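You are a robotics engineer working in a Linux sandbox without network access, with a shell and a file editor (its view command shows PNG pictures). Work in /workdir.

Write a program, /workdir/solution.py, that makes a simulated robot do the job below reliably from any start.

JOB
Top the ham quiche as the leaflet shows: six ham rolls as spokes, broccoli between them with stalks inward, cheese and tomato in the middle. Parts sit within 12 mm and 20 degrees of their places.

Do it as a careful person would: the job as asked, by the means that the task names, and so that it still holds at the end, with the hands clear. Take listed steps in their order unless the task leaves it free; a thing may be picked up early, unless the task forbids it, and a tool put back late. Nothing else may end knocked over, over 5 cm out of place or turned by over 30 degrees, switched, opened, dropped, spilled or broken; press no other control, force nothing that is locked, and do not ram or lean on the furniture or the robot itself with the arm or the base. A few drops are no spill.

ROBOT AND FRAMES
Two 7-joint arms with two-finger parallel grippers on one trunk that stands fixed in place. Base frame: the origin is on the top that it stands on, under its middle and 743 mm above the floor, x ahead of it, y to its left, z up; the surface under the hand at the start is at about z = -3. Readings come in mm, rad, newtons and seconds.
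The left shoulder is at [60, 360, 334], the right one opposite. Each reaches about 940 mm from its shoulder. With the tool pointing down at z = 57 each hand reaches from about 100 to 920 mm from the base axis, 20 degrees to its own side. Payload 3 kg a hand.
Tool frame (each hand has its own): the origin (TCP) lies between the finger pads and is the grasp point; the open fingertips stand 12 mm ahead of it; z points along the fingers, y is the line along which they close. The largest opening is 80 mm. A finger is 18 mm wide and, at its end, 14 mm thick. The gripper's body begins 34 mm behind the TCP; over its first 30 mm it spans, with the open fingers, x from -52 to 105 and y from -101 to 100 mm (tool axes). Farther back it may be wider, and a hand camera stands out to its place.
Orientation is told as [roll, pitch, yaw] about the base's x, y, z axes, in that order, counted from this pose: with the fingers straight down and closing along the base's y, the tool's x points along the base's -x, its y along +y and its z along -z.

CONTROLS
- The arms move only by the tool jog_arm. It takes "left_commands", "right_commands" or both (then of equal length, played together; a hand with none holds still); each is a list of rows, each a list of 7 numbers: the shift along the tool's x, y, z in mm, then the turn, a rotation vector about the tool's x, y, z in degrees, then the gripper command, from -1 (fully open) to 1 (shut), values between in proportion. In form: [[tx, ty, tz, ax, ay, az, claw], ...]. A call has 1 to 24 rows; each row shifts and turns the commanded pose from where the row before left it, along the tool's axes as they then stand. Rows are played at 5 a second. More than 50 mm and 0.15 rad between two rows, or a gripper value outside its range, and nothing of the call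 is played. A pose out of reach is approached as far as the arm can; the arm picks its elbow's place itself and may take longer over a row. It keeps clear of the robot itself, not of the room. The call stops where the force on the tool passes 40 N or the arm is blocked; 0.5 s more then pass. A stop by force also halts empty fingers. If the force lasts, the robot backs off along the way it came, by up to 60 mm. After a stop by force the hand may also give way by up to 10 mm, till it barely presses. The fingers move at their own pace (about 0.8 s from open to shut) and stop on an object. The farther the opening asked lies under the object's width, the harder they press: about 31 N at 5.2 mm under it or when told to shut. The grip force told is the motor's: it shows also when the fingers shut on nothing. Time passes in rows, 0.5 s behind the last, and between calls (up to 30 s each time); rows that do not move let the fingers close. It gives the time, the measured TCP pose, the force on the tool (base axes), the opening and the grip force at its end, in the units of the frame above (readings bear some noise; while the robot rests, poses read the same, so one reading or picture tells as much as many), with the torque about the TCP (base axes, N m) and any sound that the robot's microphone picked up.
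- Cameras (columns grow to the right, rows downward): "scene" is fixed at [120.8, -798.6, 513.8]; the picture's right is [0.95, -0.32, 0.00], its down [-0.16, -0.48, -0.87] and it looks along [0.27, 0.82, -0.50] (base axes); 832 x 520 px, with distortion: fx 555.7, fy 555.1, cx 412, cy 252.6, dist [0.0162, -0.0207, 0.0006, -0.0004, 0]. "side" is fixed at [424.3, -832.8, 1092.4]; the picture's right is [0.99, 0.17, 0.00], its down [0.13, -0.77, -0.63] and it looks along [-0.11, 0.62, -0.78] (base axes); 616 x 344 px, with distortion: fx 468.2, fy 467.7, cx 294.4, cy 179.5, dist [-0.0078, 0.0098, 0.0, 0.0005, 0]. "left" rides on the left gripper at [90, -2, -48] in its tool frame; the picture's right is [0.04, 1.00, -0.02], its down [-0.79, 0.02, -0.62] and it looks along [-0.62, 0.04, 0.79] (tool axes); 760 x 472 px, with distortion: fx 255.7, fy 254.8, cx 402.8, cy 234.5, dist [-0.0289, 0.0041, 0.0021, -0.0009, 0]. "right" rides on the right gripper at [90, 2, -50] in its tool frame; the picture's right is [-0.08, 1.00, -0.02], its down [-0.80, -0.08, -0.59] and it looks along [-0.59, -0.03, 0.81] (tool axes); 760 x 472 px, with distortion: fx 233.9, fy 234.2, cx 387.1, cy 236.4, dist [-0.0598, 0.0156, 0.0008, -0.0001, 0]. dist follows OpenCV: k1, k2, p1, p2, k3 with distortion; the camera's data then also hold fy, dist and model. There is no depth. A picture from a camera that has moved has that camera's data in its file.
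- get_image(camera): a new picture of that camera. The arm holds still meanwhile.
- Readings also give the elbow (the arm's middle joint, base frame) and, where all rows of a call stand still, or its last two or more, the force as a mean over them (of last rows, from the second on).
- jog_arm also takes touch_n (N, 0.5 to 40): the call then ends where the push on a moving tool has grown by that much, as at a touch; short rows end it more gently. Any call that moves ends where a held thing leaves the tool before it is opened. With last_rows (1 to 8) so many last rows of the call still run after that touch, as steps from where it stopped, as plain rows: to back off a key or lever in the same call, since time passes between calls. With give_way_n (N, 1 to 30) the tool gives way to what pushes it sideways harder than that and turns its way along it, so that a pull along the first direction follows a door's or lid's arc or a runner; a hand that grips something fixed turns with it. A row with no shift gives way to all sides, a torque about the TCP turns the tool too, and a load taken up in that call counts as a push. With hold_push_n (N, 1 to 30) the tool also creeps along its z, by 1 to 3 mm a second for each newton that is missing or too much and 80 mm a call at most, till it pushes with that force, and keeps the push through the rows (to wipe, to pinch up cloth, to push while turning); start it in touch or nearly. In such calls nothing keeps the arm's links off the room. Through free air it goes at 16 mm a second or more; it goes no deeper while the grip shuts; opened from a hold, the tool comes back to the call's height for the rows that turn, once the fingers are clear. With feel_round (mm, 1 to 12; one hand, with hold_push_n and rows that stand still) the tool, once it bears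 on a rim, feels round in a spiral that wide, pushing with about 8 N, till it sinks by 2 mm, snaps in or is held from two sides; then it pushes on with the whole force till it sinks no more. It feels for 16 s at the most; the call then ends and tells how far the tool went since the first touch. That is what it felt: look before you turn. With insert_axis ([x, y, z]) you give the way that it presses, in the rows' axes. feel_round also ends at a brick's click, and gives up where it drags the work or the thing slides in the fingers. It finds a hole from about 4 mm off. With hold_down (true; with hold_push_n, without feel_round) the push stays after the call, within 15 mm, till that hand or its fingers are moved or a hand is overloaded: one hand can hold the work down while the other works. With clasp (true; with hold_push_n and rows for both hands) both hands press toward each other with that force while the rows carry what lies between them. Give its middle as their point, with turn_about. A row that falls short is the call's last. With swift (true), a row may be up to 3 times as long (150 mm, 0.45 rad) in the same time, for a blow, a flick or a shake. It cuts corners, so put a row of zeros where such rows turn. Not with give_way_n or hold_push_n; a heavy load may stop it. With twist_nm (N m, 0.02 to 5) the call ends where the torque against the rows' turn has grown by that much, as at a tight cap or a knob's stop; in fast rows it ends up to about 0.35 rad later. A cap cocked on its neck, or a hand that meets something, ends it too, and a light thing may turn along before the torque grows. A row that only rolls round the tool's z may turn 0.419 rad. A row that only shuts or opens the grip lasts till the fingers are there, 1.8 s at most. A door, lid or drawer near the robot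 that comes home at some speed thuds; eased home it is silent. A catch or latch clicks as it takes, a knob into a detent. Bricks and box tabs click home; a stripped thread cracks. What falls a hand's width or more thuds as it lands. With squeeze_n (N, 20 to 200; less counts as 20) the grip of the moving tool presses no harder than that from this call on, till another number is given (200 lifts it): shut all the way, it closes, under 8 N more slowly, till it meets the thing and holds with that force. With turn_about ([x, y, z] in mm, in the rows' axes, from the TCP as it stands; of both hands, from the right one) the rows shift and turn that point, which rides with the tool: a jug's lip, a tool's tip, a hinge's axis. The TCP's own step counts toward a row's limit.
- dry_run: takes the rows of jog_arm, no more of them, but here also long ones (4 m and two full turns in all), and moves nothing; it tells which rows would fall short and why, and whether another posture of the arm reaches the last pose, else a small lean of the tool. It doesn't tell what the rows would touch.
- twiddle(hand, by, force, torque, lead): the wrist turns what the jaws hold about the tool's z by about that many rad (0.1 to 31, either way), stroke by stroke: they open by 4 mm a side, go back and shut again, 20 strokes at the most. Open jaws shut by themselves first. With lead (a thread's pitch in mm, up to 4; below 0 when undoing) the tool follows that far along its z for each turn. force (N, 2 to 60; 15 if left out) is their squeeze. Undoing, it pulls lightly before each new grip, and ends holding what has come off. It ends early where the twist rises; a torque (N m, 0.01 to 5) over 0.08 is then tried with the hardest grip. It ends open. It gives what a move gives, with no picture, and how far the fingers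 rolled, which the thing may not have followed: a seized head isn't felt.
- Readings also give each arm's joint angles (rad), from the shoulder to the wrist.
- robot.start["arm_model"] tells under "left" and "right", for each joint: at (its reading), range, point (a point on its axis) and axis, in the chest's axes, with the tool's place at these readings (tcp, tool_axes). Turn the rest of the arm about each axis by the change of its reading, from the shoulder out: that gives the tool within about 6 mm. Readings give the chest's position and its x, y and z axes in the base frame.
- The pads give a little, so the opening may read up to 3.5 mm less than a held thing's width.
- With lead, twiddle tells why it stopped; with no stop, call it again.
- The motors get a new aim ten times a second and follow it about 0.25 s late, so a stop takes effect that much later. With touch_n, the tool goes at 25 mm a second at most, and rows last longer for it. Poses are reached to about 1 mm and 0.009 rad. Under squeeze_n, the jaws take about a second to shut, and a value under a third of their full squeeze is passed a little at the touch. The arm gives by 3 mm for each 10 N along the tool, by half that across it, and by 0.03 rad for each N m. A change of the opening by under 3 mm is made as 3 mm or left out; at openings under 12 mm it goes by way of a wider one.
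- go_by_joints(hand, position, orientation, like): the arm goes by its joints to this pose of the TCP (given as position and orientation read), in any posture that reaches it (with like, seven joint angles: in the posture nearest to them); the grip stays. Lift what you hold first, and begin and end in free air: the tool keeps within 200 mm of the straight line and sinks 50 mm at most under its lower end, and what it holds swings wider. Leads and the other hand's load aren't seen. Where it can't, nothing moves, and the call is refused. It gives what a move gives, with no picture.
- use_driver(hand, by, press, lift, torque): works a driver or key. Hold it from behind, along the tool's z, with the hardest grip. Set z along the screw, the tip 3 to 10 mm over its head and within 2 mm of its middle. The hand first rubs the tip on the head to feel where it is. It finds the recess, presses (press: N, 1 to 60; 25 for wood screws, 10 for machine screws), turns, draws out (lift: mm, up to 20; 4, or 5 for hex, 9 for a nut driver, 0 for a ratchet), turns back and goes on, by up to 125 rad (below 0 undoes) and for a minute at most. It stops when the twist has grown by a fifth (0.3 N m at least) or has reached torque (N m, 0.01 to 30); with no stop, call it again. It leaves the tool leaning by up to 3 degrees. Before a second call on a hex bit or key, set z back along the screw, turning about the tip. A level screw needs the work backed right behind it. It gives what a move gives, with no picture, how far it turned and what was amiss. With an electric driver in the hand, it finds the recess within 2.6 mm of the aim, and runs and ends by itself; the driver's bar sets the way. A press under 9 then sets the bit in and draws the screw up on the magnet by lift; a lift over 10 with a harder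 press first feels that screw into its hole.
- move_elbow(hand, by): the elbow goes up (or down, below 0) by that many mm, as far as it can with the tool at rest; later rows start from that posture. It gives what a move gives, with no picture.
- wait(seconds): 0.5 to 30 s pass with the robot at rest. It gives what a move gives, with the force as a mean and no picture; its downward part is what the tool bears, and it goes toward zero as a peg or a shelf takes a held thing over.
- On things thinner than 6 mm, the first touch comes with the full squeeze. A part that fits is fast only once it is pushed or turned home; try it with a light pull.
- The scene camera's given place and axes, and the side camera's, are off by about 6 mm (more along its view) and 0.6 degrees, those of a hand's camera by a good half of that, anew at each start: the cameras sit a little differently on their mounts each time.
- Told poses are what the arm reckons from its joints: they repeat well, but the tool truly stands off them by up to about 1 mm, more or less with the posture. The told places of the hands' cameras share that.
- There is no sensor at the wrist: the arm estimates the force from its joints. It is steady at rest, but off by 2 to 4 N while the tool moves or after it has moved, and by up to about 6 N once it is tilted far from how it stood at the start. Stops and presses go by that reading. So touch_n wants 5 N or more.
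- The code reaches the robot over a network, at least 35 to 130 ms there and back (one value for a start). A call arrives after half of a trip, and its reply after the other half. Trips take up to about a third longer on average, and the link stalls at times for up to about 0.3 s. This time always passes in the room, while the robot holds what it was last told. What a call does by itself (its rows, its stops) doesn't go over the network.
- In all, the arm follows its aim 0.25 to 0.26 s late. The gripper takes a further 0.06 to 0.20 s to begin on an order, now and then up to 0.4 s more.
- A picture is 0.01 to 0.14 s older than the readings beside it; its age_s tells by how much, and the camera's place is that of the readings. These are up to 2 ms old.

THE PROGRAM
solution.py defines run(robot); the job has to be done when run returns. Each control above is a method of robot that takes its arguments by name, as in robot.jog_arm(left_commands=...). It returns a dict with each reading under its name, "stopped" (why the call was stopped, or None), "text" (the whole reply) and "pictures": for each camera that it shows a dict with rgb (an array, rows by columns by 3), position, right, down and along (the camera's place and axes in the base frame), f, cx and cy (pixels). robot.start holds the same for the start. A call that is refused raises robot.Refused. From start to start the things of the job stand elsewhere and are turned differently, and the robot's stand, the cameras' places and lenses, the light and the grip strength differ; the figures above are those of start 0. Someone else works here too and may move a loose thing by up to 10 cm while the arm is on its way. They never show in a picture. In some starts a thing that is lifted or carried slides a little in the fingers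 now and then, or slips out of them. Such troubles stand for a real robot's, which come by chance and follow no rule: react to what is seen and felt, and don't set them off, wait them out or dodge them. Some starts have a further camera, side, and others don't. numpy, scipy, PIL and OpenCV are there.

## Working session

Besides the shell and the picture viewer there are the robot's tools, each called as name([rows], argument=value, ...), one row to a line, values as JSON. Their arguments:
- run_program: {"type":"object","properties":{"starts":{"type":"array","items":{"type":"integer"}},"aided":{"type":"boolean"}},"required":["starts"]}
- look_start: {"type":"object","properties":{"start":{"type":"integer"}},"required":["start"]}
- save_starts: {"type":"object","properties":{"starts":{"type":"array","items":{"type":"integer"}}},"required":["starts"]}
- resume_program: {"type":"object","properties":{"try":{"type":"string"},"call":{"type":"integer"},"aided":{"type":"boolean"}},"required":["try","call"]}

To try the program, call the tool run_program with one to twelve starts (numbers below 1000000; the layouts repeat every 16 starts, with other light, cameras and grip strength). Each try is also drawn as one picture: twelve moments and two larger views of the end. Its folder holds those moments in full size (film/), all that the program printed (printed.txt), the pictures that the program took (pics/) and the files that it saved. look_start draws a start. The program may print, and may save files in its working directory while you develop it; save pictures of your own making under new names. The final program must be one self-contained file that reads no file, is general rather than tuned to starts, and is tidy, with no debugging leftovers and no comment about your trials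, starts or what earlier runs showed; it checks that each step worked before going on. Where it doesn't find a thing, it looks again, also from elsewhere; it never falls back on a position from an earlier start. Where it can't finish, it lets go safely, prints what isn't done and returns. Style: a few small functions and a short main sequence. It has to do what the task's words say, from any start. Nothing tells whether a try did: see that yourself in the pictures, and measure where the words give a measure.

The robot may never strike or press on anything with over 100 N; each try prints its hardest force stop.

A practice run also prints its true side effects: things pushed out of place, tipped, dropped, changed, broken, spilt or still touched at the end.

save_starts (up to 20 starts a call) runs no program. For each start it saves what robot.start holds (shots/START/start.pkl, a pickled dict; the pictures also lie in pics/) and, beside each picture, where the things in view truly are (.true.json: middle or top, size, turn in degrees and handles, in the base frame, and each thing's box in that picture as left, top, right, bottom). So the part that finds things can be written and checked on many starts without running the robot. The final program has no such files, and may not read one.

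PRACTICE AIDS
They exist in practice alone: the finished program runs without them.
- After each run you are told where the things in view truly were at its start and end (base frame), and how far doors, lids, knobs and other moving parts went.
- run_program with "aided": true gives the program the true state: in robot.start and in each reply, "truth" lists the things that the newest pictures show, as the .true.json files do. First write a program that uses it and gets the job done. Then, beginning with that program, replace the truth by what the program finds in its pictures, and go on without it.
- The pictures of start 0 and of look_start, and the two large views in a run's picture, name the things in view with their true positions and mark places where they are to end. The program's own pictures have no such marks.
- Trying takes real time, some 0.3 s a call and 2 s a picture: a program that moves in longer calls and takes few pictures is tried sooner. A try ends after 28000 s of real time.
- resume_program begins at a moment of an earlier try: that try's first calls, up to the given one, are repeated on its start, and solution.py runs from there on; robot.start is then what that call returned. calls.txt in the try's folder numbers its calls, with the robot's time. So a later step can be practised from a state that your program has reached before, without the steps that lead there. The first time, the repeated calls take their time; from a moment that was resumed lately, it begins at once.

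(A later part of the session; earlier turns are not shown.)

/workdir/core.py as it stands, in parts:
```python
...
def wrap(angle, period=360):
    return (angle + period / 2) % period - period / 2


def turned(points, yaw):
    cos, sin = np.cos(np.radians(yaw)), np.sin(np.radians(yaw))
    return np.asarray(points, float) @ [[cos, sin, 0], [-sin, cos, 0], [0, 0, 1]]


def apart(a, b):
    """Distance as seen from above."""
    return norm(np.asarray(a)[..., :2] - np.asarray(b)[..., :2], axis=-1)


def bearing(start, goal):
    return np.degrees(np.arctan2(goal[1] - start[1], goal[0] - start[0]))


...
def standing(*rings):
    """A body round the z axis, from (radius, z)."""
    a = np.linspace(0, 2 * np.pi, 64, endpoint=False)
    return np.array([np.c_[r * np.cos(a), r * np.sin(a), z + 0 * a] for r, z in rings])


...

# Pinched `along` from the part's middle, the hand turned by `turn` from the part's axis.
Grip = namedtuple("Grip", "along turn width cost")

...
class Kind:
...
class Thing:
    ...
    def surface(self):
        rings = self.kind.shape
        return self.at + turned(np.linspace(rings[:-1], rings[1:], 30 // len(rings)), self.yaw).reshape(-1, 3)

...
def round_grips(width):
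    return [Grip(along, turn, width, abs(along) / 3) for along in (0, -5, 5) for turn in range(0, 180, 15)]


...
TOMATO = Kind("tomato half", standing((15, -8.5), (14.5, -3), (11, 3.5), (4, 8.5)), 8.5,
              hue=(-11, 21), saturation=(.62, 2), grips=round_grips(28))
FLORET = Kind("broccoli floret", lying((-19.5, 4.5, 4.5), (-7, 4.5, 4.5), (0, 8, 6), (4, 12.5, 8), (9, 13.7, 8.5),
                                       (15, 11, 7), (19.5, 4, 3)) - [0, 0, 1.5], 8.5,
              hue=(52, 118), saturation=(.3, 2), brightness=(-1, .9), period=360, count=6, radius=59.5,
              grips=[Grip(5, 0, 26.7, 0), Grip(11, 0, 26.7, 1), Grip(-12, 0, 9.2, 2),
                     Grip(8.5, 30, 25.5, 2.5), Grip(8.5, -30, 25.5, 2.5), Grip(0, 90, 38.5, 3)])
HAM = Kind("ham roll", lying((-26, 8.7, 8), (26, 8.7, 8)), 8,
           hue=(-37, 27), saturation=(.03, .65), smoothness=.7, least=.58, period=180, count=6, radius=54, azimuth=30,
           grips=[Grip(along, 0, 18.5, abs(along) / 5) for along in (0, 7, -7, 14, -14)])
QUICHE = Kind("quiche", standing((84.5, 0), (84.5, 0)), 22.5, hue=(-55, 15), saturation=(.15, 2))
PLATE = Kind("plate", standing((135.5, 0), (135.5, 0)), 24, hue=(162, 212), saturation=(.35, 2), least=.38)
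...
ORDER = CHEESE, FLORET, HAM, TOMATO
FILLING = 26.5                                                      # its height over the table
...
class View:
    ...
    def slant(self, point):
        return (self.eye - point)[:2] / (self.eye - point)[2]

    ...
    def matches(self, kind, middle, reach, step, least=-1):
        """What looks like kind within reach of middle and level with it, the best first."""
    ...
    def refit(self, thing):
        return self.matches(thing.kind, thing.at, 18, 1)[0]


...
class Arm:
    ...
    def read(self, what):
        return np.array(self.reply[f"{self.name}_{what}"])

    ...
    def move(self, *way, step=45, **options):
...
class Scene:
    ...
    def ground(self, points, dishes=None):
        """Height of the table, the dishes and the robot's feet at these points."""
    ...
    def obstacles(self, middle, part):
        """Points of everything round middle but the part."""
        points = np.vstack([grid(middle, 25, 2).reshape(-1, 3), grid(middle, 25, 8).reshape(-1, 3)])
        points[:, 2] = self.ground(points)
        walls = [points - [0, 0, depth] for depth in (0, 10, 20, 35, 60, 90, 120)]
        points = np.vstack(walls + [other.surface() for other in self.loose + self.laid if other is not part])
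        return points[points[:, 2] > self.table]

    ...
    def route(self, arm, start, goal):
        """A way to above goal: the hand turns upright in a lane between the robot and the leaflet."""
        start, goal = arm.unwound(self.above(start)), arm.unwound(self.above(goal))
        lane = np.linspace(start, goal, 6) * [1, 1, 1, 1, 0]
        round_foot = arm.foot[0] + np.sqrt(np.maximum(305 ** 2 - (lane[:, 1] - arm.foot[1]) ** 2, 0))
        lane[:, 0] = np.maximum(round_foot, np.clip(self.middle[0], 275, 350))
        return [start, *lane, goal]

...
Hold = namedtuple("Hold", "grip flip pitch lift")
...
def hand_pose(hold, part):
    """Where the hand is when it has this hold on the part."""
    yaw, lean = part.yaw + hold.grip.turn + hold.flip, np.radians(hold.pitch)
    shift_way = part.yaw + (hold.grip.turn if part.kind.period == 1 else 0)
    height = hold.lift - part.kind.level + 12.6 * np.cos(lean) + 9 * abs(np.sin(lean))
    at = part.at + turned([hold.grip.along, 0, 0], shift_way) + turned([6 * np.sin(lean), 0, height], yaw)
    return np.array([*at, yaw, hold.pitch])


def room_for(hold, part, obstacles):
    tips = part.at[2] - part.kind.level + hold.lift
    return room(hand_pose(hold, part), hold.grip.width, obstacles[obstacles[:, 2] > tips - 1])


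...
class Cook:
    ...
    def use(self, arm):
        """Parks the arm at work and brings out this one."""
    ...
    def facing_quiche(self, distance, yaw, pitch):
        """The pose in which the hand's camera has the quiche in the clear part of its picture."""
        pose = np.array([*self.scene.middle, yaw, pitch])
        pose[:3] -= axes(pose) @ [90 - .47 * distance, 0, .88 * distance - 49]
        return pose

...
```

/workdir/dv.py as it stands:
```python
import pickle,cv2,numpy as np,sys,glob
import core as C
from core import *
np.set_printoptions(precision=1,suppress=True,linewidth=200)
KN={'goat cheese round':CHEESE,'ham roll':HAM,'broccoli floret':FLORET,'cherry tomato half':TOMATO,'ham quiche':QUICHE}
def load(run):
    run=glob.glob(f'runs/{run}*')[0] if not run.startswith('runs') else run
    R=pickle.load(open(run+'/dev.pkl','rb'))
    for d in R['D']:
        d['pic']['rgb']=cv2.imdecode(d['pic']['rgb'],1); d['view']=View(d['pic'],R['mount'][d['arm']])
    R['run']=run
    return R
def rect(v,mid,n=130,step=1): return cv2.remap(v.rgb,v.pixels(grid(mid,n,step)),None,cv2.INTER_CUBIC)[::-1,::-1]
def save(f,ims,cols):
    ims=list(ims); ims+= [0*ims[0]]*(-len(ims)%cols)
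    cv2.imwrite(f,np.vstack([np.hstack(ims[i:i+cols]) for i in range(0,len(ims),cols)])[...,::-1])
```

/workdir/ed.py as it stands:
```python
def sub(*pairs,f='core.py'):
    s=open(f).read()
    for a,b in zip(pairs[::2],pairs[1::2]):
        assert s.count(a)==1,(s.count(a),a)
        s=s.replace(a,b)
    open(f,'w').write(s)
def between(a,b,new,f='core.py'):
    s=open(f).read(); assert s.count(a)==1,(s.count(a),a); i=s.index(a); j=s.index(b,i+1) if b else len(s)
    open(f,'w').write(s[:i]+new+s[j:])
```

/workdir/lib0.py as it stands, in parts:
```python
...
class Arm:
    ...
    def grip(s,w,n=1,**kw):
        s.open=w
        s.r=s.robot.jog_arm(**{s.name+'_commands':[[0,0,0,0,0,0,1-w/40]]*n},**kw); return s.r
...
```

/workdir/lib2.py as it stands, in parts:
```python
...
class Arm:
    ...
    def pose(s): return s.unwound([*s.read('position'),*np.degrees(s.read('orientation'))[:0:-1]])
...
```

```bash
cd /workdir && f(){ grep -v "^ *[0-9]* *low\|grip \|laid\|loose" $1 | grep "^ *[0-9]" | cut -c1-200; }; f runs/019_start3/log.txt; tail -1 runs/019_start2/log.txt; f runs/019_start11/log.txt | grep -B1 "TROUB\|END"; cat runs/019*/dry.txt | cut -c1-260 | shuf -n 5 --random-source=core.py; wc -l runs/019*/dry.txt
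```

```text
  147 set up call 103 table -9.9 tall 777 [[0.2, 2.2, 2.5, -0.1, 0.0, -0.2], [1.5, 1.9, -5.8, -0.1, -0.0, 0.2]]
  147 MOVE call 105 right c[500.1, -429.1, 6.6]0(0.73) (0, 15, 42.2) (0, 0, 2.5) room 20.1 -> [362.0, -116.0, 33.0, 75.0, 0.0] room 29.6
  190 MOVE call 125 left b[190.1, 167.4, 2.6]285(0.64) (8.5, 30, 25.5) (0, 40, 2.5) room 4.6 -> [323.0, -52.0, 49.0, 150.0, 40.0] room 3.1
  203 TROUBLE in jog stopped in row 5 (left hand): the held thing left the tool; the comman 
  308 MOVE call 196 left b[250.1, 194.2, 2.6]183(0.77) (5, 0, 26.7) (180, 10, 2.5) room 5.1 -> [395.0, -59.0, 34.0, 240.0, 10.0] room 4.7
  344 MOVE call 215 left b[234.0, 122.2, 2.6]97(0.69) (5, 0, 26.7) (180, 0, 2.5) room 10.4 -> [327.0, -58.0, 33.0, 300.0, 0.0] room 5.1
  354 TROUBLE in jog the left arm fell short ([233.0, 128.0, 37.0, -84.0, 0.0], [234.0, 128.0, 70.0, -85.0, 0.0], [-0.68, 0.04, 1.48, 3.03, -0.37, 0.12, -0.3], 'clock: 353.6\nleft_position: [233.6, 12
  459 MOVE call 283 left b[233.9, 122.4, 2.6]97(0.69) (5, 0, 26.7) (180, 10, 2.5) room 13.7 -> [328.0, -58.0, 34.0, 300.0, 10.0] room 4.7
  470 TROUBLE in jog stopped in row 9 (left hand): the force on the tool changed by as much 
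  578 MOVE call 352 left b[205.8, 112.6, 2.6]109(0.73) (-12, 0, 9.2) (0, 0, 2.5) room 7.9 -> [336.0, -161.0, 33.0, 240.0, 0.0] room 16.6
  608 TROUBLE in jog stopped in row 16 (left hand): the force on the tool changed by as muc 
  620 MOVE call 372 left b[278.2, 159.7, 2.6]318(0.74) (5, 0, 26.7) (0, 0, 2.5) room 25.7 -> [293.0, -117.0, 33.0, 180.0, 0.0] room 5.5
  659 MOVE call 391 left b[246.5, 72.8, 2.6]3(0.74) (11, 0, 26.7) (180, 0, 5) room 4.1 -> [324.0, -53.0, 38.0, 300.0, 0.0] room 3.1
  674 TROUBLE in jog stopped in row 17 (left hand): the force on the tool changed by as muc 
  698 MOVE call 410 left b[329.2, 113.6, 2.6]343(0.75) (-12, 0, 9.2) (0, 0, 2.5) room 17.8 -> [387.0, -161.0, 33.0, 300.0, 0.0] room 14.1
  721 TROUBLE in jog stopped in row 16 (left hand): the force on the tool changed by as muc 
  729 SLIDE call 425
  746 slid True
  781 SLIDE call 459
  804 slid True
  845 SLIDE call 496
  865 slid True
  903 SLIDE call 531
  928 TROUBLE in jog stopped in row 16 (right hand): the force on the tool changed by as mu 
 1014 SLIDE call 599
 1014 slid False
 1102 SLIDE call 658
 1102 slid False
 1110 END real 1272s cpu 283s
 2867 END real 3160s cpu 643s
  388 MOVE call 243 left b[294.0, 447.2, 9.8]273(0.59) (5, 0, 26.7) (180, 20, 2.5) room 17.3 -> [396.0, 144.0, 42.0, 180.0, 20.0] room 4.9
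  420 TROUBLE in jog the left arm fell short ([392.0, 144.0, 39.0, -180.0, 20.0], [398.0, 144.0, 63.0, -180.0, 20.0], [-0.97, -0.91, 2.01, 2.64, 1.8, 0.48, -3.64], 'clock: 419.6\nleft_position: [397.9
  436 TROUBLE in jog stopped in row 14 (left hand): the force on the tool changed by as muc 
--
  578 SLIDE call 344
  587 TROUBLE in jog the left arm fell short ([295.0, 503.0, 52.0, 120.0, 0.0], [303.0, 503.0, 76.0, 120.0, 0.0], [-2.56, 0.12, 1.8, 3.03, -0.72, 0.18, 2.04], 'clock: 586.9\nleft_position: [302.8, 503
--
  898 slid False
  902 END real 1075s cpu 200s
455 10 ('right', [312.0, 431.0, 24.0, -135.0, 15.0], [234.0, 354.0, 24.0, -135.0, 15.0]) right hand would fall short: row 7, 8, 10 (row 7: the arm is stretched; short by 32.0 mm and 0.14 rad; no clear posture reaches the last pose from here; it does with the t
459 10 ('right', [341.0, 413.0, 24.0, -105.0, 15.0], [316.0, 319.0, 24.0, -105.0, 15.0]) right hand would fall short: row 7 (row 7: the arm is stretched; short by 14.0 mm and 0.07 rad; another posture of the arm reaches the last pose)
457 10 ('right', [325.0, 420.0, 24.0, -120.0, 15.0], [272.0, 328.0, 24.0, -120.0, 15.0]) right hand would fall short: row 7 (row 7: the arm is stretched; short by 21.0 mm and 0.105 rad; another posture of the arm reaches the last pose)
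674 9 ('right', [374.0, -349.0, 28.0, 84.0, 10.0], [374.0, -349.0, 28.0, 84.0, 10.0]) right hand would fall short: row 7 (row 7: the arm would meet the robot's body; short by 40.0 mm and 0.192 rad; another posture of the arm reaches the last pose)
289 9 ('right', [220.0, 211.0, 23.0, 526.0, 30.0], [220.0, 211.0, 23.0, 526.0, 30.0]) right hand would fall short: row 9 (row 9: the arm would meet the robot's body; short by 34.0 mm and 0.0 rad; no clear posture reaches the last pose from here; it does with t
   0 runs/019_start1/dry.txt
  17 runs/019_start11/dry.txt
  11 runs/019_start2/dry.txt
   0 runs/019_start3/dry.txt
  28 total
```

```bash
cd /workdir && python3 - <<'E'
import pickle,numpy as np
s=pickle.load(open('shots/3/start.pkl','rb'))
for a in ('left','right'):
    m=s['arm_model'][a]; print(a,type(m))
    for k,v in (m.items() if isinstance(m,dict) else enumerate(m)): print(k,v)
    break
m=s['arm_model']['right']; print([v['range'] for k,v in m.items() if isinstance(v,dict) and 'range' in v])
E
grep -A12 "354 TROUB" runs/019_start3/log.txt | cut -c200-700 | head -3
```

```text
left <class 'dict'>
at [0.63687, 0.3269, 0.03229, 1.81933, -0.01239, 0.99397, 0.67317]
range [[-2.86234, 2.86234], [-1.72788, 1.72788], [-2.86234, 2.86234], [0.10472, 3.03687], [-2.86234, 2.86234], [-0.57596, 3.12414], [-3.64774, 2.07694]]
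point [[60.0, 360.0, 0.0], [60.0, 360.0, 0.0], [141.6, 299.7, 299.3], [202.8, 251.1, 272.8], [490.2, 22.7, 133.1], [490.2, 22.7, 133.1], [559.1, -32.3, 26.3]]
axis [[0.0, 0.0, -1.0], [0.5946, 0.804, 0.0], [-0.2582, 0.191, -0.947], [0.6189, 0.7854, -0.0104], [-0.6556, 0.5238, 0.544], [0.6242, 0.7813, 0.0], [-0.0012, 0.001, 1.0]]
slides [False, False, False, False, False, False, False]
tcp [559.2, -32.4, -73.7]
tool_axes [[-1.0, 0.0009, -0.0012], [0.0009, 1.0, -0.001], [0.0012, -0.001, -1.0]]
[]
27.7, 69.6]\nleft_orientation: [-0.003, 0.0, -1.475]\nleft_wrist_force: [0.6, -0.8, 1.2]\nleft_torque: [0.08, -0.06, 0.1]\nleft_grip_width: 36.6\nleft_grip_force: 0.1\nleft_joint angles: [-0.675, 0.044, 1.485, 3.033, -0.368, 0.115, -0.3]\nleft_elbow: [128.1, 309.0, 649.')
```

```bash
cd /workdir && grep "^ *[0-9]" runs/019_start2/log.txt | grep -v "loose" | sed -E 's/ b[0-9]+:[^ ]*//g; s/stopped in (row [0-9]+) \(.*\): the force on the tool/\1/' | awk '/laid/{if(p)next;p=1;print;next}{p=0;print}' | cut -c1-210 > /tmp/l2; grep -n "MOVE.* h\[" /tmp/l2 | head -1; grep -B1 "short" /tmp/l2 | head -5; sed -n '/MOVE.* h\[/,$p' /tmp/l2 | head -64
```

```text
64:  808 MOVE call 547 right h[282.1, -352.1, 16.6]16(0.80) (0, 0, 18.5) (0, 20, 5) room 9.9 -> [341.0, -60.0, 56.0, 90.0, 20.0] room 8.1
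  225   low [366.2, -76.0, 42.6, 240.0, 10.0] err [0.3, -0.9, 0.4] F [0.6, 0.0, -0.9] w 7.7 15.4
  232 TROUBLE in jog the left arm fell short ([368.0, -119.0, 146.0, -0.0, 14.0], [344.0, -107.0, 132.0, -32.0, 0.0], [2.86, -1.48, -1.6, 2.12, -1.51, 1.5, 1.26], 'clock: 231.7\nleft_position: [343.7, -107.2, 1
--
  329 plan left b[222.5, 210.6, 11.1]256(0.77) 5 targets False 4 dry runs 0s every row is in reach
  336 plan right b[222.5, 210.6, 11.1]256(0.77) 5 targets False 3 dry runs 0s right hand would fall short: row 8, 9 (row 8: the arm would meet the other arm; short by 4.0 mm and 0.017 rad; no clear posture reac
  808 MOVE call 547 right h[282.1, -352.1, 16.6]16(0.80) (0, 0, 18.5) (0, 20, 5) room 9.9 -> [341.0, -60.0, 56.0, 90.0, 20.0] room 8.1
  820   low [285.9, -351.1, 28.6, 15.0, 20.0] err [0.1, 0.8, 0.8] F [2.0, 1.6, -1.5] w 28.3 0.0
  820   grip 15.3 17.3 9.2
  833   low [341.0, -60.3, 56.1, 90.0, 20.0] err [0.8, 0.7, 0.2] F [0.4, 0.1, 2.6] w 17.3 9.3
  842 laid [341.4, -117.8] c0:-0.5,-2.5,0(0.87) h90:1.5,-0.1,0(0.58)
  842 MOVE call 564 right h[309.0, -397.1, 16.6]176(0.79) (0, 0, 18.5) (180, 10, 5) room 28.5 -> [341.0, -173.0, 55.0, 450.0, 10.0] room 8.5
  854   low [310.8, -397.4, 27.6, 356.1, 10.0] err [0.4, -0.1, -0.9] F [1.7, -1.8, 1.3] w 32.8 0.1
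  855   grip 15.3 17.6 8.4
  868   low [341.4, -172.8, 55.1, 450.0, 10.0] err [0.8, 0.2, -0.7] F [0.3, -1.0, 1.5] w 17.6 7.8
  876 laid [341.8, -117.7] c0:-1.1,-2.9,0(0.87) h90:1.1,0.5,0(0.59) h270:5.8,-0.2,-0(0.55)
  876 MOVE call 581 right h[306.8, -286.1, 16.6]4(0.79) (0, 0, 18.5) (0, 10, 5) room 10.0 -> [294.0, -145.0, 55.0, 390.0, 10.0] room 8.4
  888   low [309.3, -286.1, 27.6, 3.4, 10.0] err [0.1, 0.5, 0.5] F [-0.6, -0.5, 0.7] w 28.8 0.0
  889   grip 15.3 17.6 8.6
  900   low [294.2, -145.2, 55.1, 390.0, 10.0] err [-0.2, 0.5, -0.4] F [0.1, -0.8, 1.2] w 17.5 8.5
  907 laid [343.3, -114.1] c0:-2.4,-6.3,0(0.87) h90:-2.3,1.9,0(0.59) h270:9.3,-1.7,-0(0.56) h210:9.3,1.4,-1(0.47)
  907 MOVE call 598 right h[374.1, -345.3, 16.6]86(0.72) (0, 0, 18.5) (0, 0, 5) room 22.8 -> [392.0, -86.0, 57.0, 30.0, 0.0] room 19.1
  920   low [374.7, -344.2, 26.2, 84.3, 0.0] err [-1.0, 0.1, 0.1] F [-1.0, 0.1, 1.1] w 32.6 0.1
  921   grip 15.3 17.6 9.5
  935 TROUBLE in jog row 17 changed by as mu 
  935   low [374.7, -348.4, 24.3, 84.3, 0.0] err [0.6, -1.0, 1.2] F [0.2, -0.5, -0.1] w 17.6 10.0
  935 TROUBLE in put the quiche is not where it was 
  974 laid [342.8, -114.2] c0:-2.1,-6.3,0(0.86) h90:-2.1,1.7,0(0.58) h270:9.2,-1.2,-1(0.55) h210:9.0,1.5,-0(0.48)
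 1030 MOVE call 676 right h[374.2, -350.4, 16.6]84(0.74) (0, 0, 18.5) (180, 0, 5) room 14.6 -> [391.0, -86.0, 57.0, 390.0, 0.0] room 19.1
 1041   low [374.1, -352.4, 26.2, 264.0, 0.0] err [-0.3, -0.4, -0.2] F [1.1, 1.5, 1.1] w 32.2 0.0
 1042   grip 15.3 17.6 8.2
 1062   low [374.3, -352.0, 26.5, -96.0, 0.0] err [-0.3, 0.6, -0.5] F [-0.7, -0.7, 0.4] w 17.6 7.6
 1062 TROUBLE in put the quiche is not where it was 
 1100 laid [343.1, -113.6] c0:-2.3,-6.7,0(0.88) h90:-2.6,2.0,-0(0.58) h270:9.5,-1.6,-0(0.56) h210:9.4,1.8,-1(0.47)
 1158 MOVE call 755 right h[373.5, -349.0, 16.6]84(0.73) (7, 0, 18.5) (0, 10, 5) room 24.7 -> [385.0, -138.0, 58.0, 510.0, 10.0] room 24.1
 1169   low [375.0, -339.6, 27.6, 83.8, 10.0] err [-0.5, 0.1, 0.3] F [0.7, 2.4, 0.2] w 32.2 0.1
 1170   grip 15.3 17.5 9.4
 1180   low [385.4, -137.9, 58.1, 510.0, 10.0] err [-0.7, -0.4, -0.7] F [0.5, -0.6, -0.1] w 17.5 9.6
 1191 laid [342.2, -112.9] c0:-1.3,-7.6,0(0.88) h90:-3.4,0.7,0(0.58) h270:10.3,-0.4,-0(0.55) h330:7.9,-1.4,-0(0.49) h210:8.9,2.9,-1(0.48)
 1191 MOVE call 773 right h[376.8, -395.0, 16.6]11(0.77) (0, 0, 18.5) (0, 0, 5) room 30.0 -> [391.0, -85.0, 57.0, 30.0, 0.0] room 19.1
 1203   low [377.6, -394.8, 26.2, 11.6, 0.0] err [-0.4, 0.7, -0.5] F [-0.4, 0.1, 1.5] w 32.6 0.1
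 1206 TROUBLE in pick the fingers missed the ham roll 
 1242 laid [342.5, -115.2] c0:-1.6,-5.6,0(0.88) h90:-1.6,1.3,0(0.60) h270:8.5,-0.9,-1(0.55) h330:6.7,-0.2,0(0.48) h210:8.4,1.2,-1(0.47)
 1300 MOVE call 844 right h[341.9, -177.2, 33.1]90(0.62) (0, 0, 18.5) (0, 30, 5) room 0.3 -> [305.0, -99.0, 55.0, 150.0, 30.0] room 8.2
 1310 TROUBLE in jog row 15 changed by as mu 
 1310   low [341.5, -170.2, 45.6, 89.5, 30.0] err [0.4, 0.3, 2.4] F [0.8, -2.7, -0.7] w 23.9 0.1
 1311   grip 15.3 17.3 7.7
 1322   low [304.9, -99.1, 54.6, 150.0, 30.0] err [-0.4, -0.3, 0.6] F [-1.2, -1.2, 2.3] w 17.3 8.3
 1334 laid [347.5, -120.0] c0:-4.4,-2.3,0(0.77) h90:3.7,5.8,0(0.55) h330:-0.8,1.9,0(0.51) h210:9.9,-5.7,-1(0.50) h150:-10.5,4.5,-0(0.46)
 1334 MOVE call 862 right h[289.3, -147.1, 33.1]29(0.50) (0, 0, 18.5) (0, 20, 5) room -1.0 -> [347.0, -174.0, 59.0, 450.0, 20.0] room 17.4
 1340 TROUBLE in pick the ham roll is not where it was 
 1377 laid [341.2, -117.6] c0:1.9,-4.8,0(0.74) h90:1.0,-0.2,0(0.59) h150:-17.5,3.7,-0(0.50) h330:6.6,2.7,0(0.50) h210:5.7,-0.6,-0(0.49)
 1435 MOVE call 929 right h[308.7, -102.3, 33.1]150(0.58) (-7, 0, 18.5) (0, 40, 5) room -1.3 -> [344.0, -174.0, 57.0, 450.0, 40.0] room 7.1
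 1447 TROUBLE in jog row 15 changed by as mu 
 1447   low [310.2, -103.7, 45.6, 150.5, 40.0] err [0.1, 0.7, 0.7] F [-1.0, -0.3, 2.7] w 23.9 0.1
 1448   grip 15.3 17.6 8.6
 1466   low [310.3, -103.0, 46.3, 150.2, 40.1] err [-0.5, 0.6, -0.1] F [-1.3, -0.7, 1.6] w 17.6 8.8
 1466 TROUBLE in put the quiche is not where it was 
 1508 laid [342.0, -117.5] c0:1.4,-5.2,0(0.76) h90:0.7,0.4,0(0.60) h150:-15.8,4.3,-1(0.51) h330:5.9,2.5,1(0.49) h210:6.0,-0.3,-1(0.49)
 1564 MOVE call 1008 right h[307.4, -102.1, 33.1]150(0.57) (14, 0, 18.5) (0, 30, 5) room 1.2 -> [342.0, -156.0, 55.0, 450.0, 30.0] room 9.4
 1576 TROUBLE in jog row 17 passed its limit 
 1576   low [291.7, -92.5, 45.6, 150.2, 30.0] err [-0.7, -0.8, -0.7] F [0.9, -0.1, -0.1] w 24.1 0.1
 1578   grip 15.3 17.5 10.0
 1589   low [342.0, -156.2, 54.6, 450.0, 30.0] err [0.2, 0.1, 0.6] F [1.3, -1.5, -0.4] w 17.5 9.4
 1599 laid [343.0, -113.5] c0:-0.4,-9.3,0(0.87) h90:-2.9,1.9,0(0.59) h270:12.6,-1.7,-1(0.55) h330:6.5,-1.6,0(0.49) h210:9.5,2.2,-1(0.46)
 1599 MOVE call 1027 right h[341.3, -180.1, 33.1]89(0.55) (7, 0, 18.5) (0, 20, 5) room -0.6 -> [343.0, -160.0, 54.0, 450.0, 20.0] room 6.8
 1611 TROUBLE in jog row 15 changed by as mu 
 1649 laid [342.1, -116.6] c0:0.5,-6.4,0(0.88) h90:-0.1,0.8,0(0.60) h270:10.4,-0.8,-1(0.55) h330:6.0,1.4,0(0.51) h210:7.2,0.3,-0(0.47)
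 1705 MOVE call 1096 right h[341.9, -180.0, 33.1]89(0.61) (-14, 0, 18.5) (0, -15, 5) room -0.5 -> [354.0, -202.0, 54.0, 450.0, -15.0] room 5.3
 1710 TROUBLE in pick the ham roll is not where it was 
```

```bash
cd /workdir
cat core.py > solution.py; cat >> solution.py <<'E'
def run(robot):
    np.set_printoptions(precision=2,suppress=True,linewidth=200)
    c=Cook(robot); sc=c.scene; sc.table=0; sc.dishes[QUICHE]=Thing(QUICHE,np.array([342,-118,22.]))
    for arm in c.arms: arm.move([*arm.pose[:2], 400, 0, 0])
    for arm in c.arms: arm.move(arm.ready, arm.parked)
    a=c.arms[0]; f=open('log.txt','w')
    def show(t): print(t,a.read('joint angles'),a.read('elbow').round(),round(a.reply['clock']),file=f,flush=True)
    show('parked'); c.use(a); show('ready')
    I=c.facing_quiche(210,0,27)
    for reset in 0,1:
        for g in I,[272,134,15,59,0],[366,-76,42,240,10],I,[316,132,15,17,0],[311,-61,42,120,0],I,[234,128,15,276,0]:
            for n,w in enumerate(sc.route(a,a.pose,np.array(g,float))):
                try: a.move(w)
                except Trouble as e: print(a.reply['text'].split('elbow')[-1][:300],file=f)
            show(np.round(a.pose))
            if reset:
                a.reply=robot.move_elbow(hand='left',by=300); show('   up')
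        c.use(None); show('parked'); c.use(a); show('ready')
    print(a.reply['text'],file=f)
E
```

```text
(no output)
```

run_program(starts=[2], aided=true)

```text
start 2: the program ran to its end; ended at 252 s after 147 calls; force stops 0; side effects: none; picture: runs/020_start2/film.png
truly, at the start (base frame, mm): ham quiche middle [342.0, -118.0, 22.0], turned -76.0 degrees; broccoli floret middle [279.0, 236.0, 11.0], turned 85.0 degrees; broccoli floret middle [222.0, 211.0, 11.0], turned -103.0 degrees; broccoli floret middle [272.0, 134.0, 11.0], turned -121.0 degrees; broccoli floret middle [329.0, 257.0, 11.0], turned -149.0 degrees; broccoli floret middle [341.0, 192.0, 11.0], turned 16.0 degrees; broccoli floret middle [316.0, 132.0, 11.0], turned 17.0 degrees; ham roll middle [307.0, -287.0, 17.0], turned -177.0 degrees; ham roll middle [282.0, -353.0, 17.0], turned -165.0 degrees; ham roll middle [309.0, -398.0, 17.0], turned 177.0 degrees; ham roll middle [391.0, -296.0, 17.0], turned 175.0 degrees; ham roll middle [375.0, -346.0, 17.0], turned -94.0 degrees; ham roll middle [376.0, -396.0, 17.0], turned -169.0 degrees; goat cheese round middle [274.0, -488.0, 15.0], turned 160.0 degrees; cherry tomato half middle [210.0, -316.0, 7.0], turned -105.0 degrees; quiche leaflet middle [607.0, -89.0, 131.0], turned -90.0 degrees
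truly, at the end (base frame, mm): ham quiche middle [342.0, -118.0, 22.0], turned -76.0 degrees; broccoli floret middle [279.0, 236.0, 11.0], turned 85.0 degrees; broccoli floret middle [222.0, 211.0, 11.0], turned -103.0 degrees; broccoli floret middle [272.0, 134.0, 11.0], turned -121.0 degrees; broccoli floret middle [329.0, 257.0, 11.0], turned -149.0 degrees; broccoli floret middle [341.0, 192.0, 11.0], turned 16.0 degrees; broccoli floret middle [316.0, 132.0, 11.0], turned 17.0 degrees; ham roll middle [307.0, -287.0, 17.0], turned -177.0 degrees; ham roll middle [282.0, -353.0, 17.0], turned -165.0 degrees; ham roll middle [309.0, -398.0, 17.0], turned 177.0 degrees; ham roll middle [391.0, -296.0, 17.0], turned 175.0 degrees; ham roll middle [375.0, -346.0, 17.0], turned -94.0 degrees; ham roll middle [376.0, -396.0, 17.0], turned -169.0 degrees; goat cheese round middle [274.0, -488.0, 15.0], turned 160.0 degrees; cherry tomato half middle [210.0, -316.0, 7.0], turned -105.0 degrees; floret plate middle [299.0, 188.0, 11.0], turned -91.0 degrees
```

```bash
cd /workdir && head -36 runs/020_start2/log.txt
```

```text
parked [-0.2  -0.92 -0.63  2.51 -0.49  1.46  0.49] [-156.  367.  579.] 8
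ready [ 0.38 -0.83 -0.22  2.61 -0.14  1.44  0.27] [-99. 444. 607.] 14
[ 396. -118.  147.    0.   27.] [0.55 0.54 0.35 1.83 0.2  1.11 0.76] [240. 217. 566.] 26
[272. 134.  90.  59.   0.] [ 0.7  -0.07  0.12  3.    0.02  0.21  1.84] [ 99. 313. 655.] 37
[ 366.  -76.   90. -120.   10.] [ 0.57  0.43  0.41  2.2  -0.53  0.68 -0.7 ] [212. 224. 589.] 50
[ 396. -118.  147.    0.   27.] [0.59 0.53 0.29 1.83 0.23 1.12 0.73] [236. 212. 566.] 63
[316. 132.  90.  17.   0.] [ 0.63  0.    0.09  2.9  -0.01  0.23  1.03] [122. 305. 650.] 74
[ 311.  -61.   90. -240.    0.] [ 0.27  0.4   0.7   2.4  -0.55  0.49 -2.77] [220. 261. 601.] 89
[ 396. -118.  147.    0.   27.] [0.74 0.52 0.13 1.83 0.32 1.13 0.68] [221. 199. 568.] 105
[234. 128.  90. -84.   0.] [ 0.14 -0.15  0.97  3.03  0.56  0.23 -0.91] [ 49. 293. 653.] 118
parked [-1.11 -0.72  0.05  2.55  0.04  1.31 -0.03] [ -0. 228. 627.] 125
ready [-0.5  -0.91  0.45  2.6   0.33  1.5  -0.26] [-103.  231.  586.] 128
[ 396. -118.  147.    0.   27.] [-1.47 -0.81  2.14  1.77  0.97  1.47  0.32] [102.  94. 518.] 140
   up [-1.94 -0.55  2.75  1.8   0.58  1.23  0.52] [173. 156. 563.] 141
[272. 134.  90.  59.   0.] [-0.3  -0.14  1.29  2.97  0.57  0.25  1.46] [ 63. 278. 650.] 153
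   up [-0.3  -0.14  1.29  2.97  0.57  0.25  1.46] [ 63. 278. 650.] 154
[ 366.  -76.   90. -120.   10.] [-1.4  -0.54  2.42  2.21  0.34  0.64 -1.3 ] [ 78. 139. 573.] 168
   up [-1.72 -0.44  2.72  2.22  0.04  0.6  -1.1 ] [123. 164. 588.] 169
[ 396. -118.  147.    0.   27.] [-1.61 -0.7   2.34  1.78  0.83  1.37  0.38] [128. 116. 540.] 182
   up [-1.78 -0.61  2.57  1.79  0.69  1.28  0.46] [154. 138. 554.] 183
[316. 132.  90.  17.   0.] [-1.08 -0.05  1.87  2.89  0.22  0.24  0.87] [110. 287. 648.] 193
   up [-1.08 -0.05  1.87  2.89  0.22  0.24  0.87] [110. 287. 648.] 194
[ 311.  -61.   90. -240.    0.] [-1.52 -0.36  2.6   2.41  0.41  0.46 -3.44] [ 93. 182. 606.] 209
   up [-1.52 -0.36  2.6   2.41  0.41  0.46 -3.44] [ 93. 182. 606.] 210
[ 396. -118.  147.    0.   27.] [-1.45 -0.85  2.11  1.76  1.    1.49  0.3 ] [ 98.  89. 512.] 226
   up [-1.87 -0.58  2.67  1.8   0.63  1.25  0.49] [165. 148. 559.] 227
[234. 128.  90. -84.   0.] [-1.35  0.14  2.09  3.03 -0.57  0.22 -0.14] [130. 347. 653.] 240
   up [-1.35  0.14  2.09  3.03 -0.57  0.22 -0.15] [130. 347. 653.] 241
parked [-2.76  1.42  2.31  2.46 -0.88  1.88  0.92] [-199.  531.  435.] 249
ready [-2.06  1.13  2.45  2.58 -0.56  1.64  0.75] [-14. 613. 526.] 252
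clock: 251.6
left_position: [347.8, 330.4, 385.4]
left_orientation: [-0.001, 0.085, 0.009]
left_wrist_force: [-0.7, 0.2, -0.6]
left_mean force: [0.0, 0.19, -0.53]
left_torque: [0.15, -0.08, 0.05]
```

```bash
cd /workdir && python3 - <<'E'
from dv import *
ims=[]
for r,k in ('019_start2',0),('019_start2',20),('019_start1',5),('019_start11',3):
    R=load(r); d=[d for d in R['D'] if d['tag']=='inspect'][k]
    q=[t for t in d['truth'] if t['name']=='ham quiche'][0]
    im=rect(d['view'],[*q['centre'][:2],R['table']+26],170,.85).copy()
    cv2.circle(im,(170,170),int(84.5/.85),(0,255,255),1); ims.append(im)
save('a.png',ims,4)
E
```

```text
(no output)
```

View /workdir/a.png

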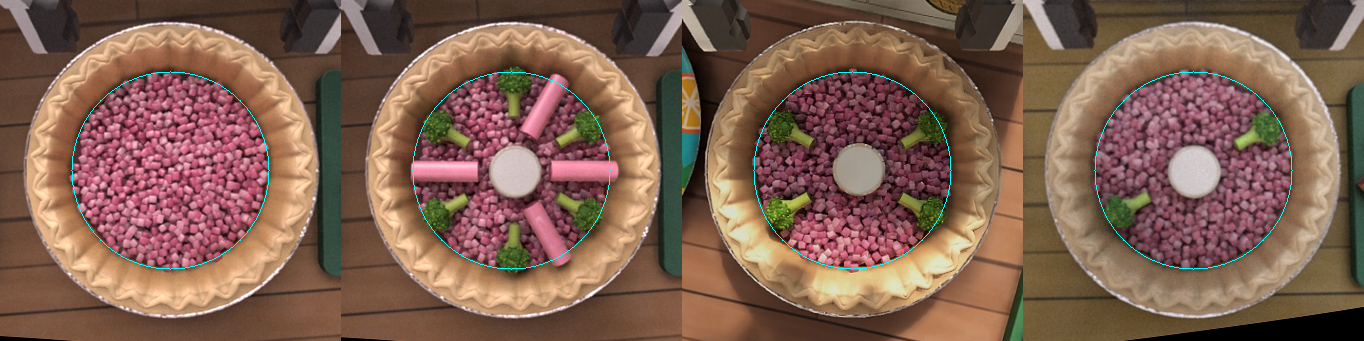

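```bash
cd /workdir && cat > e6.py <<'E'
from dv import *
for r in '019_start2','019_start1','019_start11','019_start3':
    R=load(r); q=[t for t in R['D'][30]['truth'] if t['name']=='ham quiche'][0]['centre']
    for rad,lev in (116,42),(117,40),(117,42),(117,44),(118,43):
        K=Kind('rim',standing((rad,0),(rad,0)),lev); o=f'{r} {rad} {lev}'
        for tag in 'inspect','put':
            E=[]
            for d in [d for d in R['D'] if d['tag']==tag][:26]:
                m=d['view'].matches(K,[*q[:2],R['table']+lev],40,2); E.append([*(m[0].at-q)[:2],100*m[0].score])
            E=np.array(E); o+=f' | {tag} {np.median(E,0)} max {abs(E[:,:2]).max(0)} {E[:,2].min():.0f}'
        print(o)
E
python3 e6.py
```

```text
019_start2 116 42 | inspect [ 0.3 -0.7 67. ] max [0.8 0.9] 67 | put [-0.3 -1.2 45.8] max [4.  2.6] 37
019_start2 117 40 | inspect [ 0.3 -0.7 66.8] max [0.8 0.9] 66 | put [-0.2 -1.  45.8] max [2.  3.5] 37
019_start2 117 42 | inspect [ 0.3 -0.8 66.7] max [0.8 1.1] 66 | put [-0.2 -0.9 45.3] max [4.9 2.6] 37
019_start2 117 44 | inspect [ 0.3 -1.1 63.1] max [0.6 1.7] 62 | put [ 0.1 -0.2 42.5] max [11.7 36.1] 35
019_start2 118 43 | inspect [ 0.3 -1.3 60.6] max [0.6 1.9] 59 | put [ 0.   0.1 42.4] max [11.8 36.7] 35
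019_start1 116 42 | inspect [ 0.9 -0.2 61.1] max [1.5 0.5] 60 | put [-0.2 -0.2 45.9] max [2.7 1.9] 32
019_start1 117 40 | inspect [ 1.  -0.1 60.3] max [1.5 0.5] 60 | put [ 0.3 -0.7 46. ] max [1.7 2.2] 32
019_start1 117 42 | inspect [ 0.8 -0.2 61.2] max [1.4 0.6] 61 | put [ 0.1  0.8 44.6] max [2.5 1.8] 32
019_start1 117 44 | inspect [ 0.5 -0.3 57.5] max [1.3 0.8] 56 | put [ 2.   0.4 39. ] max [5.6 3.8] 30
019_start1 118 43 | inspect [ 0.6 -0.5 55.2] max [1.4 1.2] 54 | put [ 0.7 -0.3 38.4] max [5.1 5. ] 31
019_start11 116 42 | inspect [ 0.3  0.4 66.5] max [0.5 0.6] 66 | put [ 0.4  0.4 50.4] max [1.6 2.4] 47
019_start11 117 40 | inspect [ 0.3  0.3 66.4] max [0.5 0.6] 66 | put [ 0.   0.2 51.8] max [1.4 2.4] 48
019_start11 117 42 | inspect [ 0.4  0.2 66. ] max [0.5 0.4] 66 | put [ 0.2  0.2 48.5] max [1.1 1.8] 45
019_start11 117 44 | inspect [ 0.3 -0.3 61.9] max [0.5 0.8] 61 | put [ 0.2  0.1 44. ] max [5.1 5.5] 37
019_start11 118 43 | inspect [ 0.3 -0.6 59.4] max [0.5 1.1] 58 | put [-0.7  1.4 43.7] max [3.7 4.2] 37
019_start3 116 42 | inspect [ 0.8  0.2 64.5] max [1.8 0.8] 64 | put [ 1.3  0.2 46. ] max [2.2 2.2] 41
019_start3 117 40 | inspect [ 0.8  0.1 64.6] max [1.8 0.8] 64 | put [ 0.8 -1.4 46.1] max [2.4 4.4] 42
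019_start3 117 42 | inspect [ 0.8  0.2 63.1] max [1.8 0.9] 61 | put [ 1.3  0.6 43.9] max [3.5 1.8] 39
019_start3 117 44 | inspect [ 0.6  0.3 57.1] max [1.8 1.5] 54 | put [ 4.1  0.8 36.5] max [6.5 5.1] 34
019_start3 118 43 | inspect [ 0.5  0.5 54.2] max [1.8 1.9] 51 | put [ 4.   0.2 37. ] max [6.1 4.1] 34
```

```bash
cd /workdir && cat > e7.py <<'E'
from dv import *
import re
for r in sys.argv[1:]:
    R=load(r); M=re.findall(r'(\d+) MOVE call \d+ (\w+) (\w)(\[.*?\])(-?\d+)',open(R['run']+'/log.txt').read()); E={}
    for t,arm,k,at,yaw in M:
        d=[d for d in R['D'] if d['tag']=='pick' and 0<d['clock']-int(t)<16]
        if not d: continue
        d=d[0]; K={k.name[0]:k for k in ORDER}[k]; p=Thing(K,np.array(eval(at))); v=d['view']; f=v.refit(p)
        T=[x for e in R['D'] if e['clock']<=d['clock'] for x in e['truth'] if KN.get(x['name']) is K and apart(x['centre'],p.at)<8]
        if not T: continue
        u=-v.slant(p.at); s=norm(u); u/=s; A=np.array([u,[-u[1],u[0]]]); c=np.array(T[-1]['centre'])
        E.setdefault(k,[]).append([*A@(p.at-c)[:2],*A@(f.at-c)[:2],wrap(p.yaw+int(yaw)-T[-1]['yaw'],K.period),wrap(f.yaw-T[-1]['yaw'],K.period),f.score*100])
    for k in E: e=np.array(E[k]); print(r,k,len(e),'mean',e.mean(0),'max',abs(e).max(0)[:6],e[:,6].min().round())
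E
python3 e7.py 019_start2 019_start1 019_start11 019_start3
```

```text
019_start2 c 1 mean [-0.1 -1.1  1.4 -0.2  0.   0.  69.4] max [0.1 1.1 1.4 0.2 0.  0. ] 69.0
019_start2 b 8 mean [ 0.4  0.3  0.   0.  -0.4  0.1 76.1] max [1.7 0.8 1.9 0.4 2.  2. ] 65.0
019_start2 h 24 mean [-0.8  0.4  1.3  0.6  0.1 -0.  56.7] max [2.9 1.  5.2 1.  1.  2.6] 34.0
019_start1 c 1 mean [ 1.2 -0.4  3.   0.3  0.   0.  84.8] max [1.2 0.4 3.  0.3 0.  0. ] 85.0
019_start1 b 5 mean [ 0.1  0.3  0.3  1.1 -1.  -0.1 74.7] max [1.  1.1 0.9 1.6 6.  0.4] 59.0
019_start11 c 1 mean [ 0.3 -0.5  2.5 -0.4  0.   0.  87.5] max [0.3 0.5 2.5 0.4 0.  0. ] 88.0
019_start11 b 7 mean [ 0.4 -0.2  0.1  0.1  0.7  0.2 68.6] max [2.3 0.9 1.3 0.5 4.  1.3] 64.0
019_start3 c 1 mean [ 1.8 -1.6  3.1 -0.4  0.   0.  75.3] max [1.8 1.6 3.1 0.4 0.  0. ] 75.0
019_start3 b 8 mean [ 0.3  0.2  0.1  0.2  0.  -0.1 74.7] max [1.1 1.  0.6 0.8 2.  2.3] 67.0
```

```bash
cd /workdir && cat > e8.py <<'E'
from dv import *
for r in sys.argv[1:]:
    R=load(r); S={k:([1],[0]) for k in ORDER}; I=[d for d in R['D'] if d['tag']=='inspect']
    for d in I[::-max(1,len(I)//6)]:
        q=[t for t in d['truth'] if t['name']=='ham quiche'][0]['centre']; v=d['view']
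        for k in ORDER:
            for g in v.matches(k,[*q[:2],R['table']+FILLING+k.level+13*(k is TOMATO)],105,1,.15):
                if apart(g.at,q)>105: continue
                true=any(KN.get(t['name']) is k and apart(t['centre'],g.at)<8 for t in d['truth'])
                S[k][not true].append(v.refit(g).score)
    print(r,*['%s true>=%.2f false<=%.2f |'%(k.name[0],min(a),max(b)) for k,(a,b) in S.items()])
E
python3 e8.py 019_start2 019_start1 019_start11 017
```

```text
019_start2 c true>=0.81 false<=0.25 | b true>=0.67 false<=0.32 | h true>=0.46 false<=0.37 | t true>=1.00 false<=0.22 |
019_start1 c true>=0.89 false<=0.30 | b true>=0.68 false<=0.33 | h true>=1.00 false<=0.39 | t true>=1.00 false<=0.21 |
019_start11 c true>=0.82 false<=0.30 | b true>=0.69 false<=0.34 | h true>=1.00 false<=0.37 | t true>=1.00 false<=0.21 |
017 c true>=0.84 false<=0.20 | b true>=0.66 false<=0.35 | h true>=0.54 false<=0.26 | t true>=1.00 false<=0.21 |
```

```bash
cd /workdir && sed -i 's/if apart(g.at,q)>105: continue/if apart(g.at,q)>78: continue/' e8.py && python3 e8.py 019_start2 019_start1 019_start11 | cut -d'|' -f3; python3 - <<'E'
import json,glob,numpy as np
from core import *
for s in range(0,29):
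    T={}
    for f in glob.glob(f'shots/{s}/pics/*.true.json'):
        j=json.load(open(f)); j=j if isinstance(j,list) else j.get('things',j)
        for t in j: T[(t['name'],tuple(t.get('centre',t.get('top',[]))))]=t
    P=[t for t in T.values() if t['name']=='floret plate']
    if P: print(s,sorted((int(apart(t['centre'],P[0]['centre'])),int(abs(wrap(t['yaw']-bearing(P[0]['centre'],t['centre']))))) for t in T.values() if t['name']=='broccoli floret')[::-1][:4],end='; ')
E
```

```text
 h true>=0.46 false<=0.20 
 h true>=1.00 false<=0.22 
 h true>=1.00 false<=0.18 
1 [(79, 119), (76, 42), (60, 80), (58, 113)]; 6 [(192, 14), (74, 7), (67, 63), (55, 79)]; 16 [(67, 56), (60, 45), (46, 90), (40, 135)]; 
```

```bash
cd /workdir && python3 - <<'E'
import pickle,glob,numpy as np
from core import *
L={}
for f in sorted(glob.glob('runs/01[46]*')):
    D,T=pickle.load(open(f+'/data.pkl','rb')); s=int(f.split('start')[1]); L[s]=T
    P=[t for t in T if t['name']=='floret plate']
    if P: print(s,s%16,sorted((int(apart(t['centre'],P[0]['centre'])),int(abs(wrap(t['yaw']-bearing(P[0]['centre'],t['centre'])))),t['tilt']) for t in T if t['name']=='broccoli floret')[::-1][:4])
pickle.dump(L,open('layouts.pkl','wb'))
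E
```

```text
0 0 [(166, 163, 0), (120, 71, 0), (67, 56, 0), (60, 45, 0)]
1 1 [(79, 119, 0), (76, 42, 0), (60, 80, 0), (58, 113, 0)]
2 2 [(80, 93, 0), (75, 144, 0), (60, 4, 0), (58, 90, 0)]
3 3 [(77, 126, 0), (71, 7, 0), (69, 106, 0), (55, 79, 0)]
4 4 [(204, 134, 0), (140, 151, 0), (61, 97, 0), (58, 10, 0)]
5 5 [(76, 71, 0), (75, 153, 0), (73, 90, 0), (64, 168, 0)]
6 6 [(192, 14, 0), (74, 7, 0), (67, 63, 0), (55, 79, 0)]
7 7 [(140, 108, 0), (75, 179, 0), (66, 26, 0), (58, 28, 0)]
100 4 [(204, 134, 0), (140, 151, 0), (61, 97, 0), (58, 10, 0)]
101 5 [(76, 71, 0), (75, 153, 0), (73, 90, 0), (64, 168, 0)]
87 7 [(140, 108, 0), (75, 179, 0), (66, 26, 0), (58, 28, 0)]
88 8 [(147, 94, 0), (134, 139, 0), (78, 34, 0), (75, 121, 0)]
89 9 [(154, 94, 0), (71, 147, 0), (71, 40, 0), (56, 45, 0)]
90 10 [(131, 27, 0), (80, 53, 0), (78, 54, 0), (73, 52, 0)]
91 11 [(84, 90, 0), (79, 108, 0), (73, 88, 0), (71, 38, 0)]
92 12 [(154, 49, 0), (75, 171, 0), (74, 179, 0), (74, 114, 0)]
93 13 [(189, 77, 0), (62, 1, 0), (60, 127, 0), (59, 130, 0)]
94 14 [(240, 82, 0), (78, 117, 0), (64, 65, 0), (60, 74, 0)]
95 15 [(171, 134, 0), (71, 50, 0), (66, 81, 0), (64, 43, 0)]
96 0 [(166, 163, 0), (120, 71, 0), (67, 56, 0), (60, 45, 0)]
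```

```bash
cd /workdir && python3 - <<'E'
from ed import *
sub('''# Pinched `along` from the part's middle, the hand turned by `turn` from the part's axis.
Grip = namedtuple("Grip", "along turn width cost")''','''# A pinch `along` the part's axis from its middle; the hand is turned from that axis and moved `ahead` its own way.
Grip = namedtuple("Grip", "along turn ahead width cost")''',
'''[Grip(along, turn, width, abs(along) / 3) for along in (0, -5, 5) for''','''[Grip(0, turn, ahead, width, abs(ahead) / 3) for ahead in (0, -5, 5) for''',
'''              grips=[Grip(5, 0, 26.7, 0), Grip(11, 0, 26.7, 1), Grip(-12, 0, 9.2, 2),
                     Grip(8.5, 30, 25.5, 2.5), Grip(8.5, -30, 25.5, 2.5), Grip(0, 90, 38.5, 3)])''',
'''              grips=[Grip(5, 0, 0, 26.7, 0), Grip(11, 0, 0, 26.7, 1), Grip(-12, 0, 0, 9.2, 2),
                     *(Grip(8.5, turn, ahead, 25.5, 3) for turn in (30, -30) for ahead in (0, 4)),
                     *(Grip(8.5, turn, 5, 24.5, 4.5) for turn in (48, -48)),
                     *(Grip(0, 90, ahead, 38.5, 3 + abs(ahead) / 4) for ahead in (0, 5, -5))])''',
'Grip(along, 0, 18.5, abs(along) / 5)','Grip(along, 0, 0, 18.5, abs(along) / 5)',
'''    shift_way = part.yaw + (hold.grip.turn if part.kind.period == 1 else 0)
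''','',
'''    at = part.at + turned([hold.grip.along, 0, 0], shift_way) + turned([6 * np.sin(lean), 0, height], yaw)
''','''    ahead = hold.grip.ahead + 6 * np.sin(lean)
    at = part.at + turned([hold.grip.along, 0, 0], part.yaw) + turned([ahead, 0, height], yaw)
''')
E
python3 - <<'E'
from dv import *
sc=Scene(); sc.dishes[PLATE]=Thing(PLATE,np.array([400,0,24.]))
for r in 76,80,84:
    o=[]
    for a in range(0,181,15):
        p=Thing(FLORET,np.array([400+r,0,12.5]),a)
        if (sc.ground(p.surface())>p.surface()[:,2]+2.2).any(): o.append('--'); continue
        ob=sc.obstacles(p.at,p)
        b=[max((room_for(Hold(g,0,0,l),p,ob),g[:3]) for g in FLORET.grips) for l in (5,6.5)]
        o.append('%d:%.1f/%.1f%s'%(a,b[0][0],b[1][0],str(b[0][1]).replace(' ','')))
    print(r,*o)
E
```

```text
76 0:18.4/19.0(-12,0,0) 15:14.6/15.1(-12,0,0) 30:11.0/12.3(-12,0,0) 45:7.8/9.2(-12,0,0) 60:6.7/7.7(-12,0,0) 75:5.1/7.0(-12,0,0) 90:9.5/11.5(0,90,5) 105:4.1/5.7(0,90,5) 120:8.9/10.5(8.5,48,5) 135:15.6/16.2(8.5,48,5) 150:14.5/15.9(8.5,30,4) 165:12.6/13.1(8.5,30,4) 180:15.5/16.0(11,0,0)
80 0:16.5/16.9(-12,0,0) 15:11.2/12.6(-12,0,0) 30:8.1/9.8(-12,0,0) 45:4.9/6.4(-12,0,0) 60:3.8/4.2(-12,0,0) 75:1.9/3.3(-12,0,0) 90:7.5/8.2(0,90,5) 105:1.8/2.7(8.5,48,5) 120:6.6/7.0(8.5,48,5) 135:12.5/13.6(8.5,48,5) 150:11.9/13.9(8.5,30,4) 165:10.1/10.1(8.5,30,4) 180:13.5/14.1(11,0,0)
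84 -- -- -- -- 60:0.8/0.9(-12,0,0) 75:-0.5/0.4(0,90,5) 90:4.2/5.5(0,90,5) 105:-0.5/0.3(8.5,48,5) 120:3.9/4.2(8.5,48,5) 135:9.4/11.4(8.5,48,5) -- -- --
```

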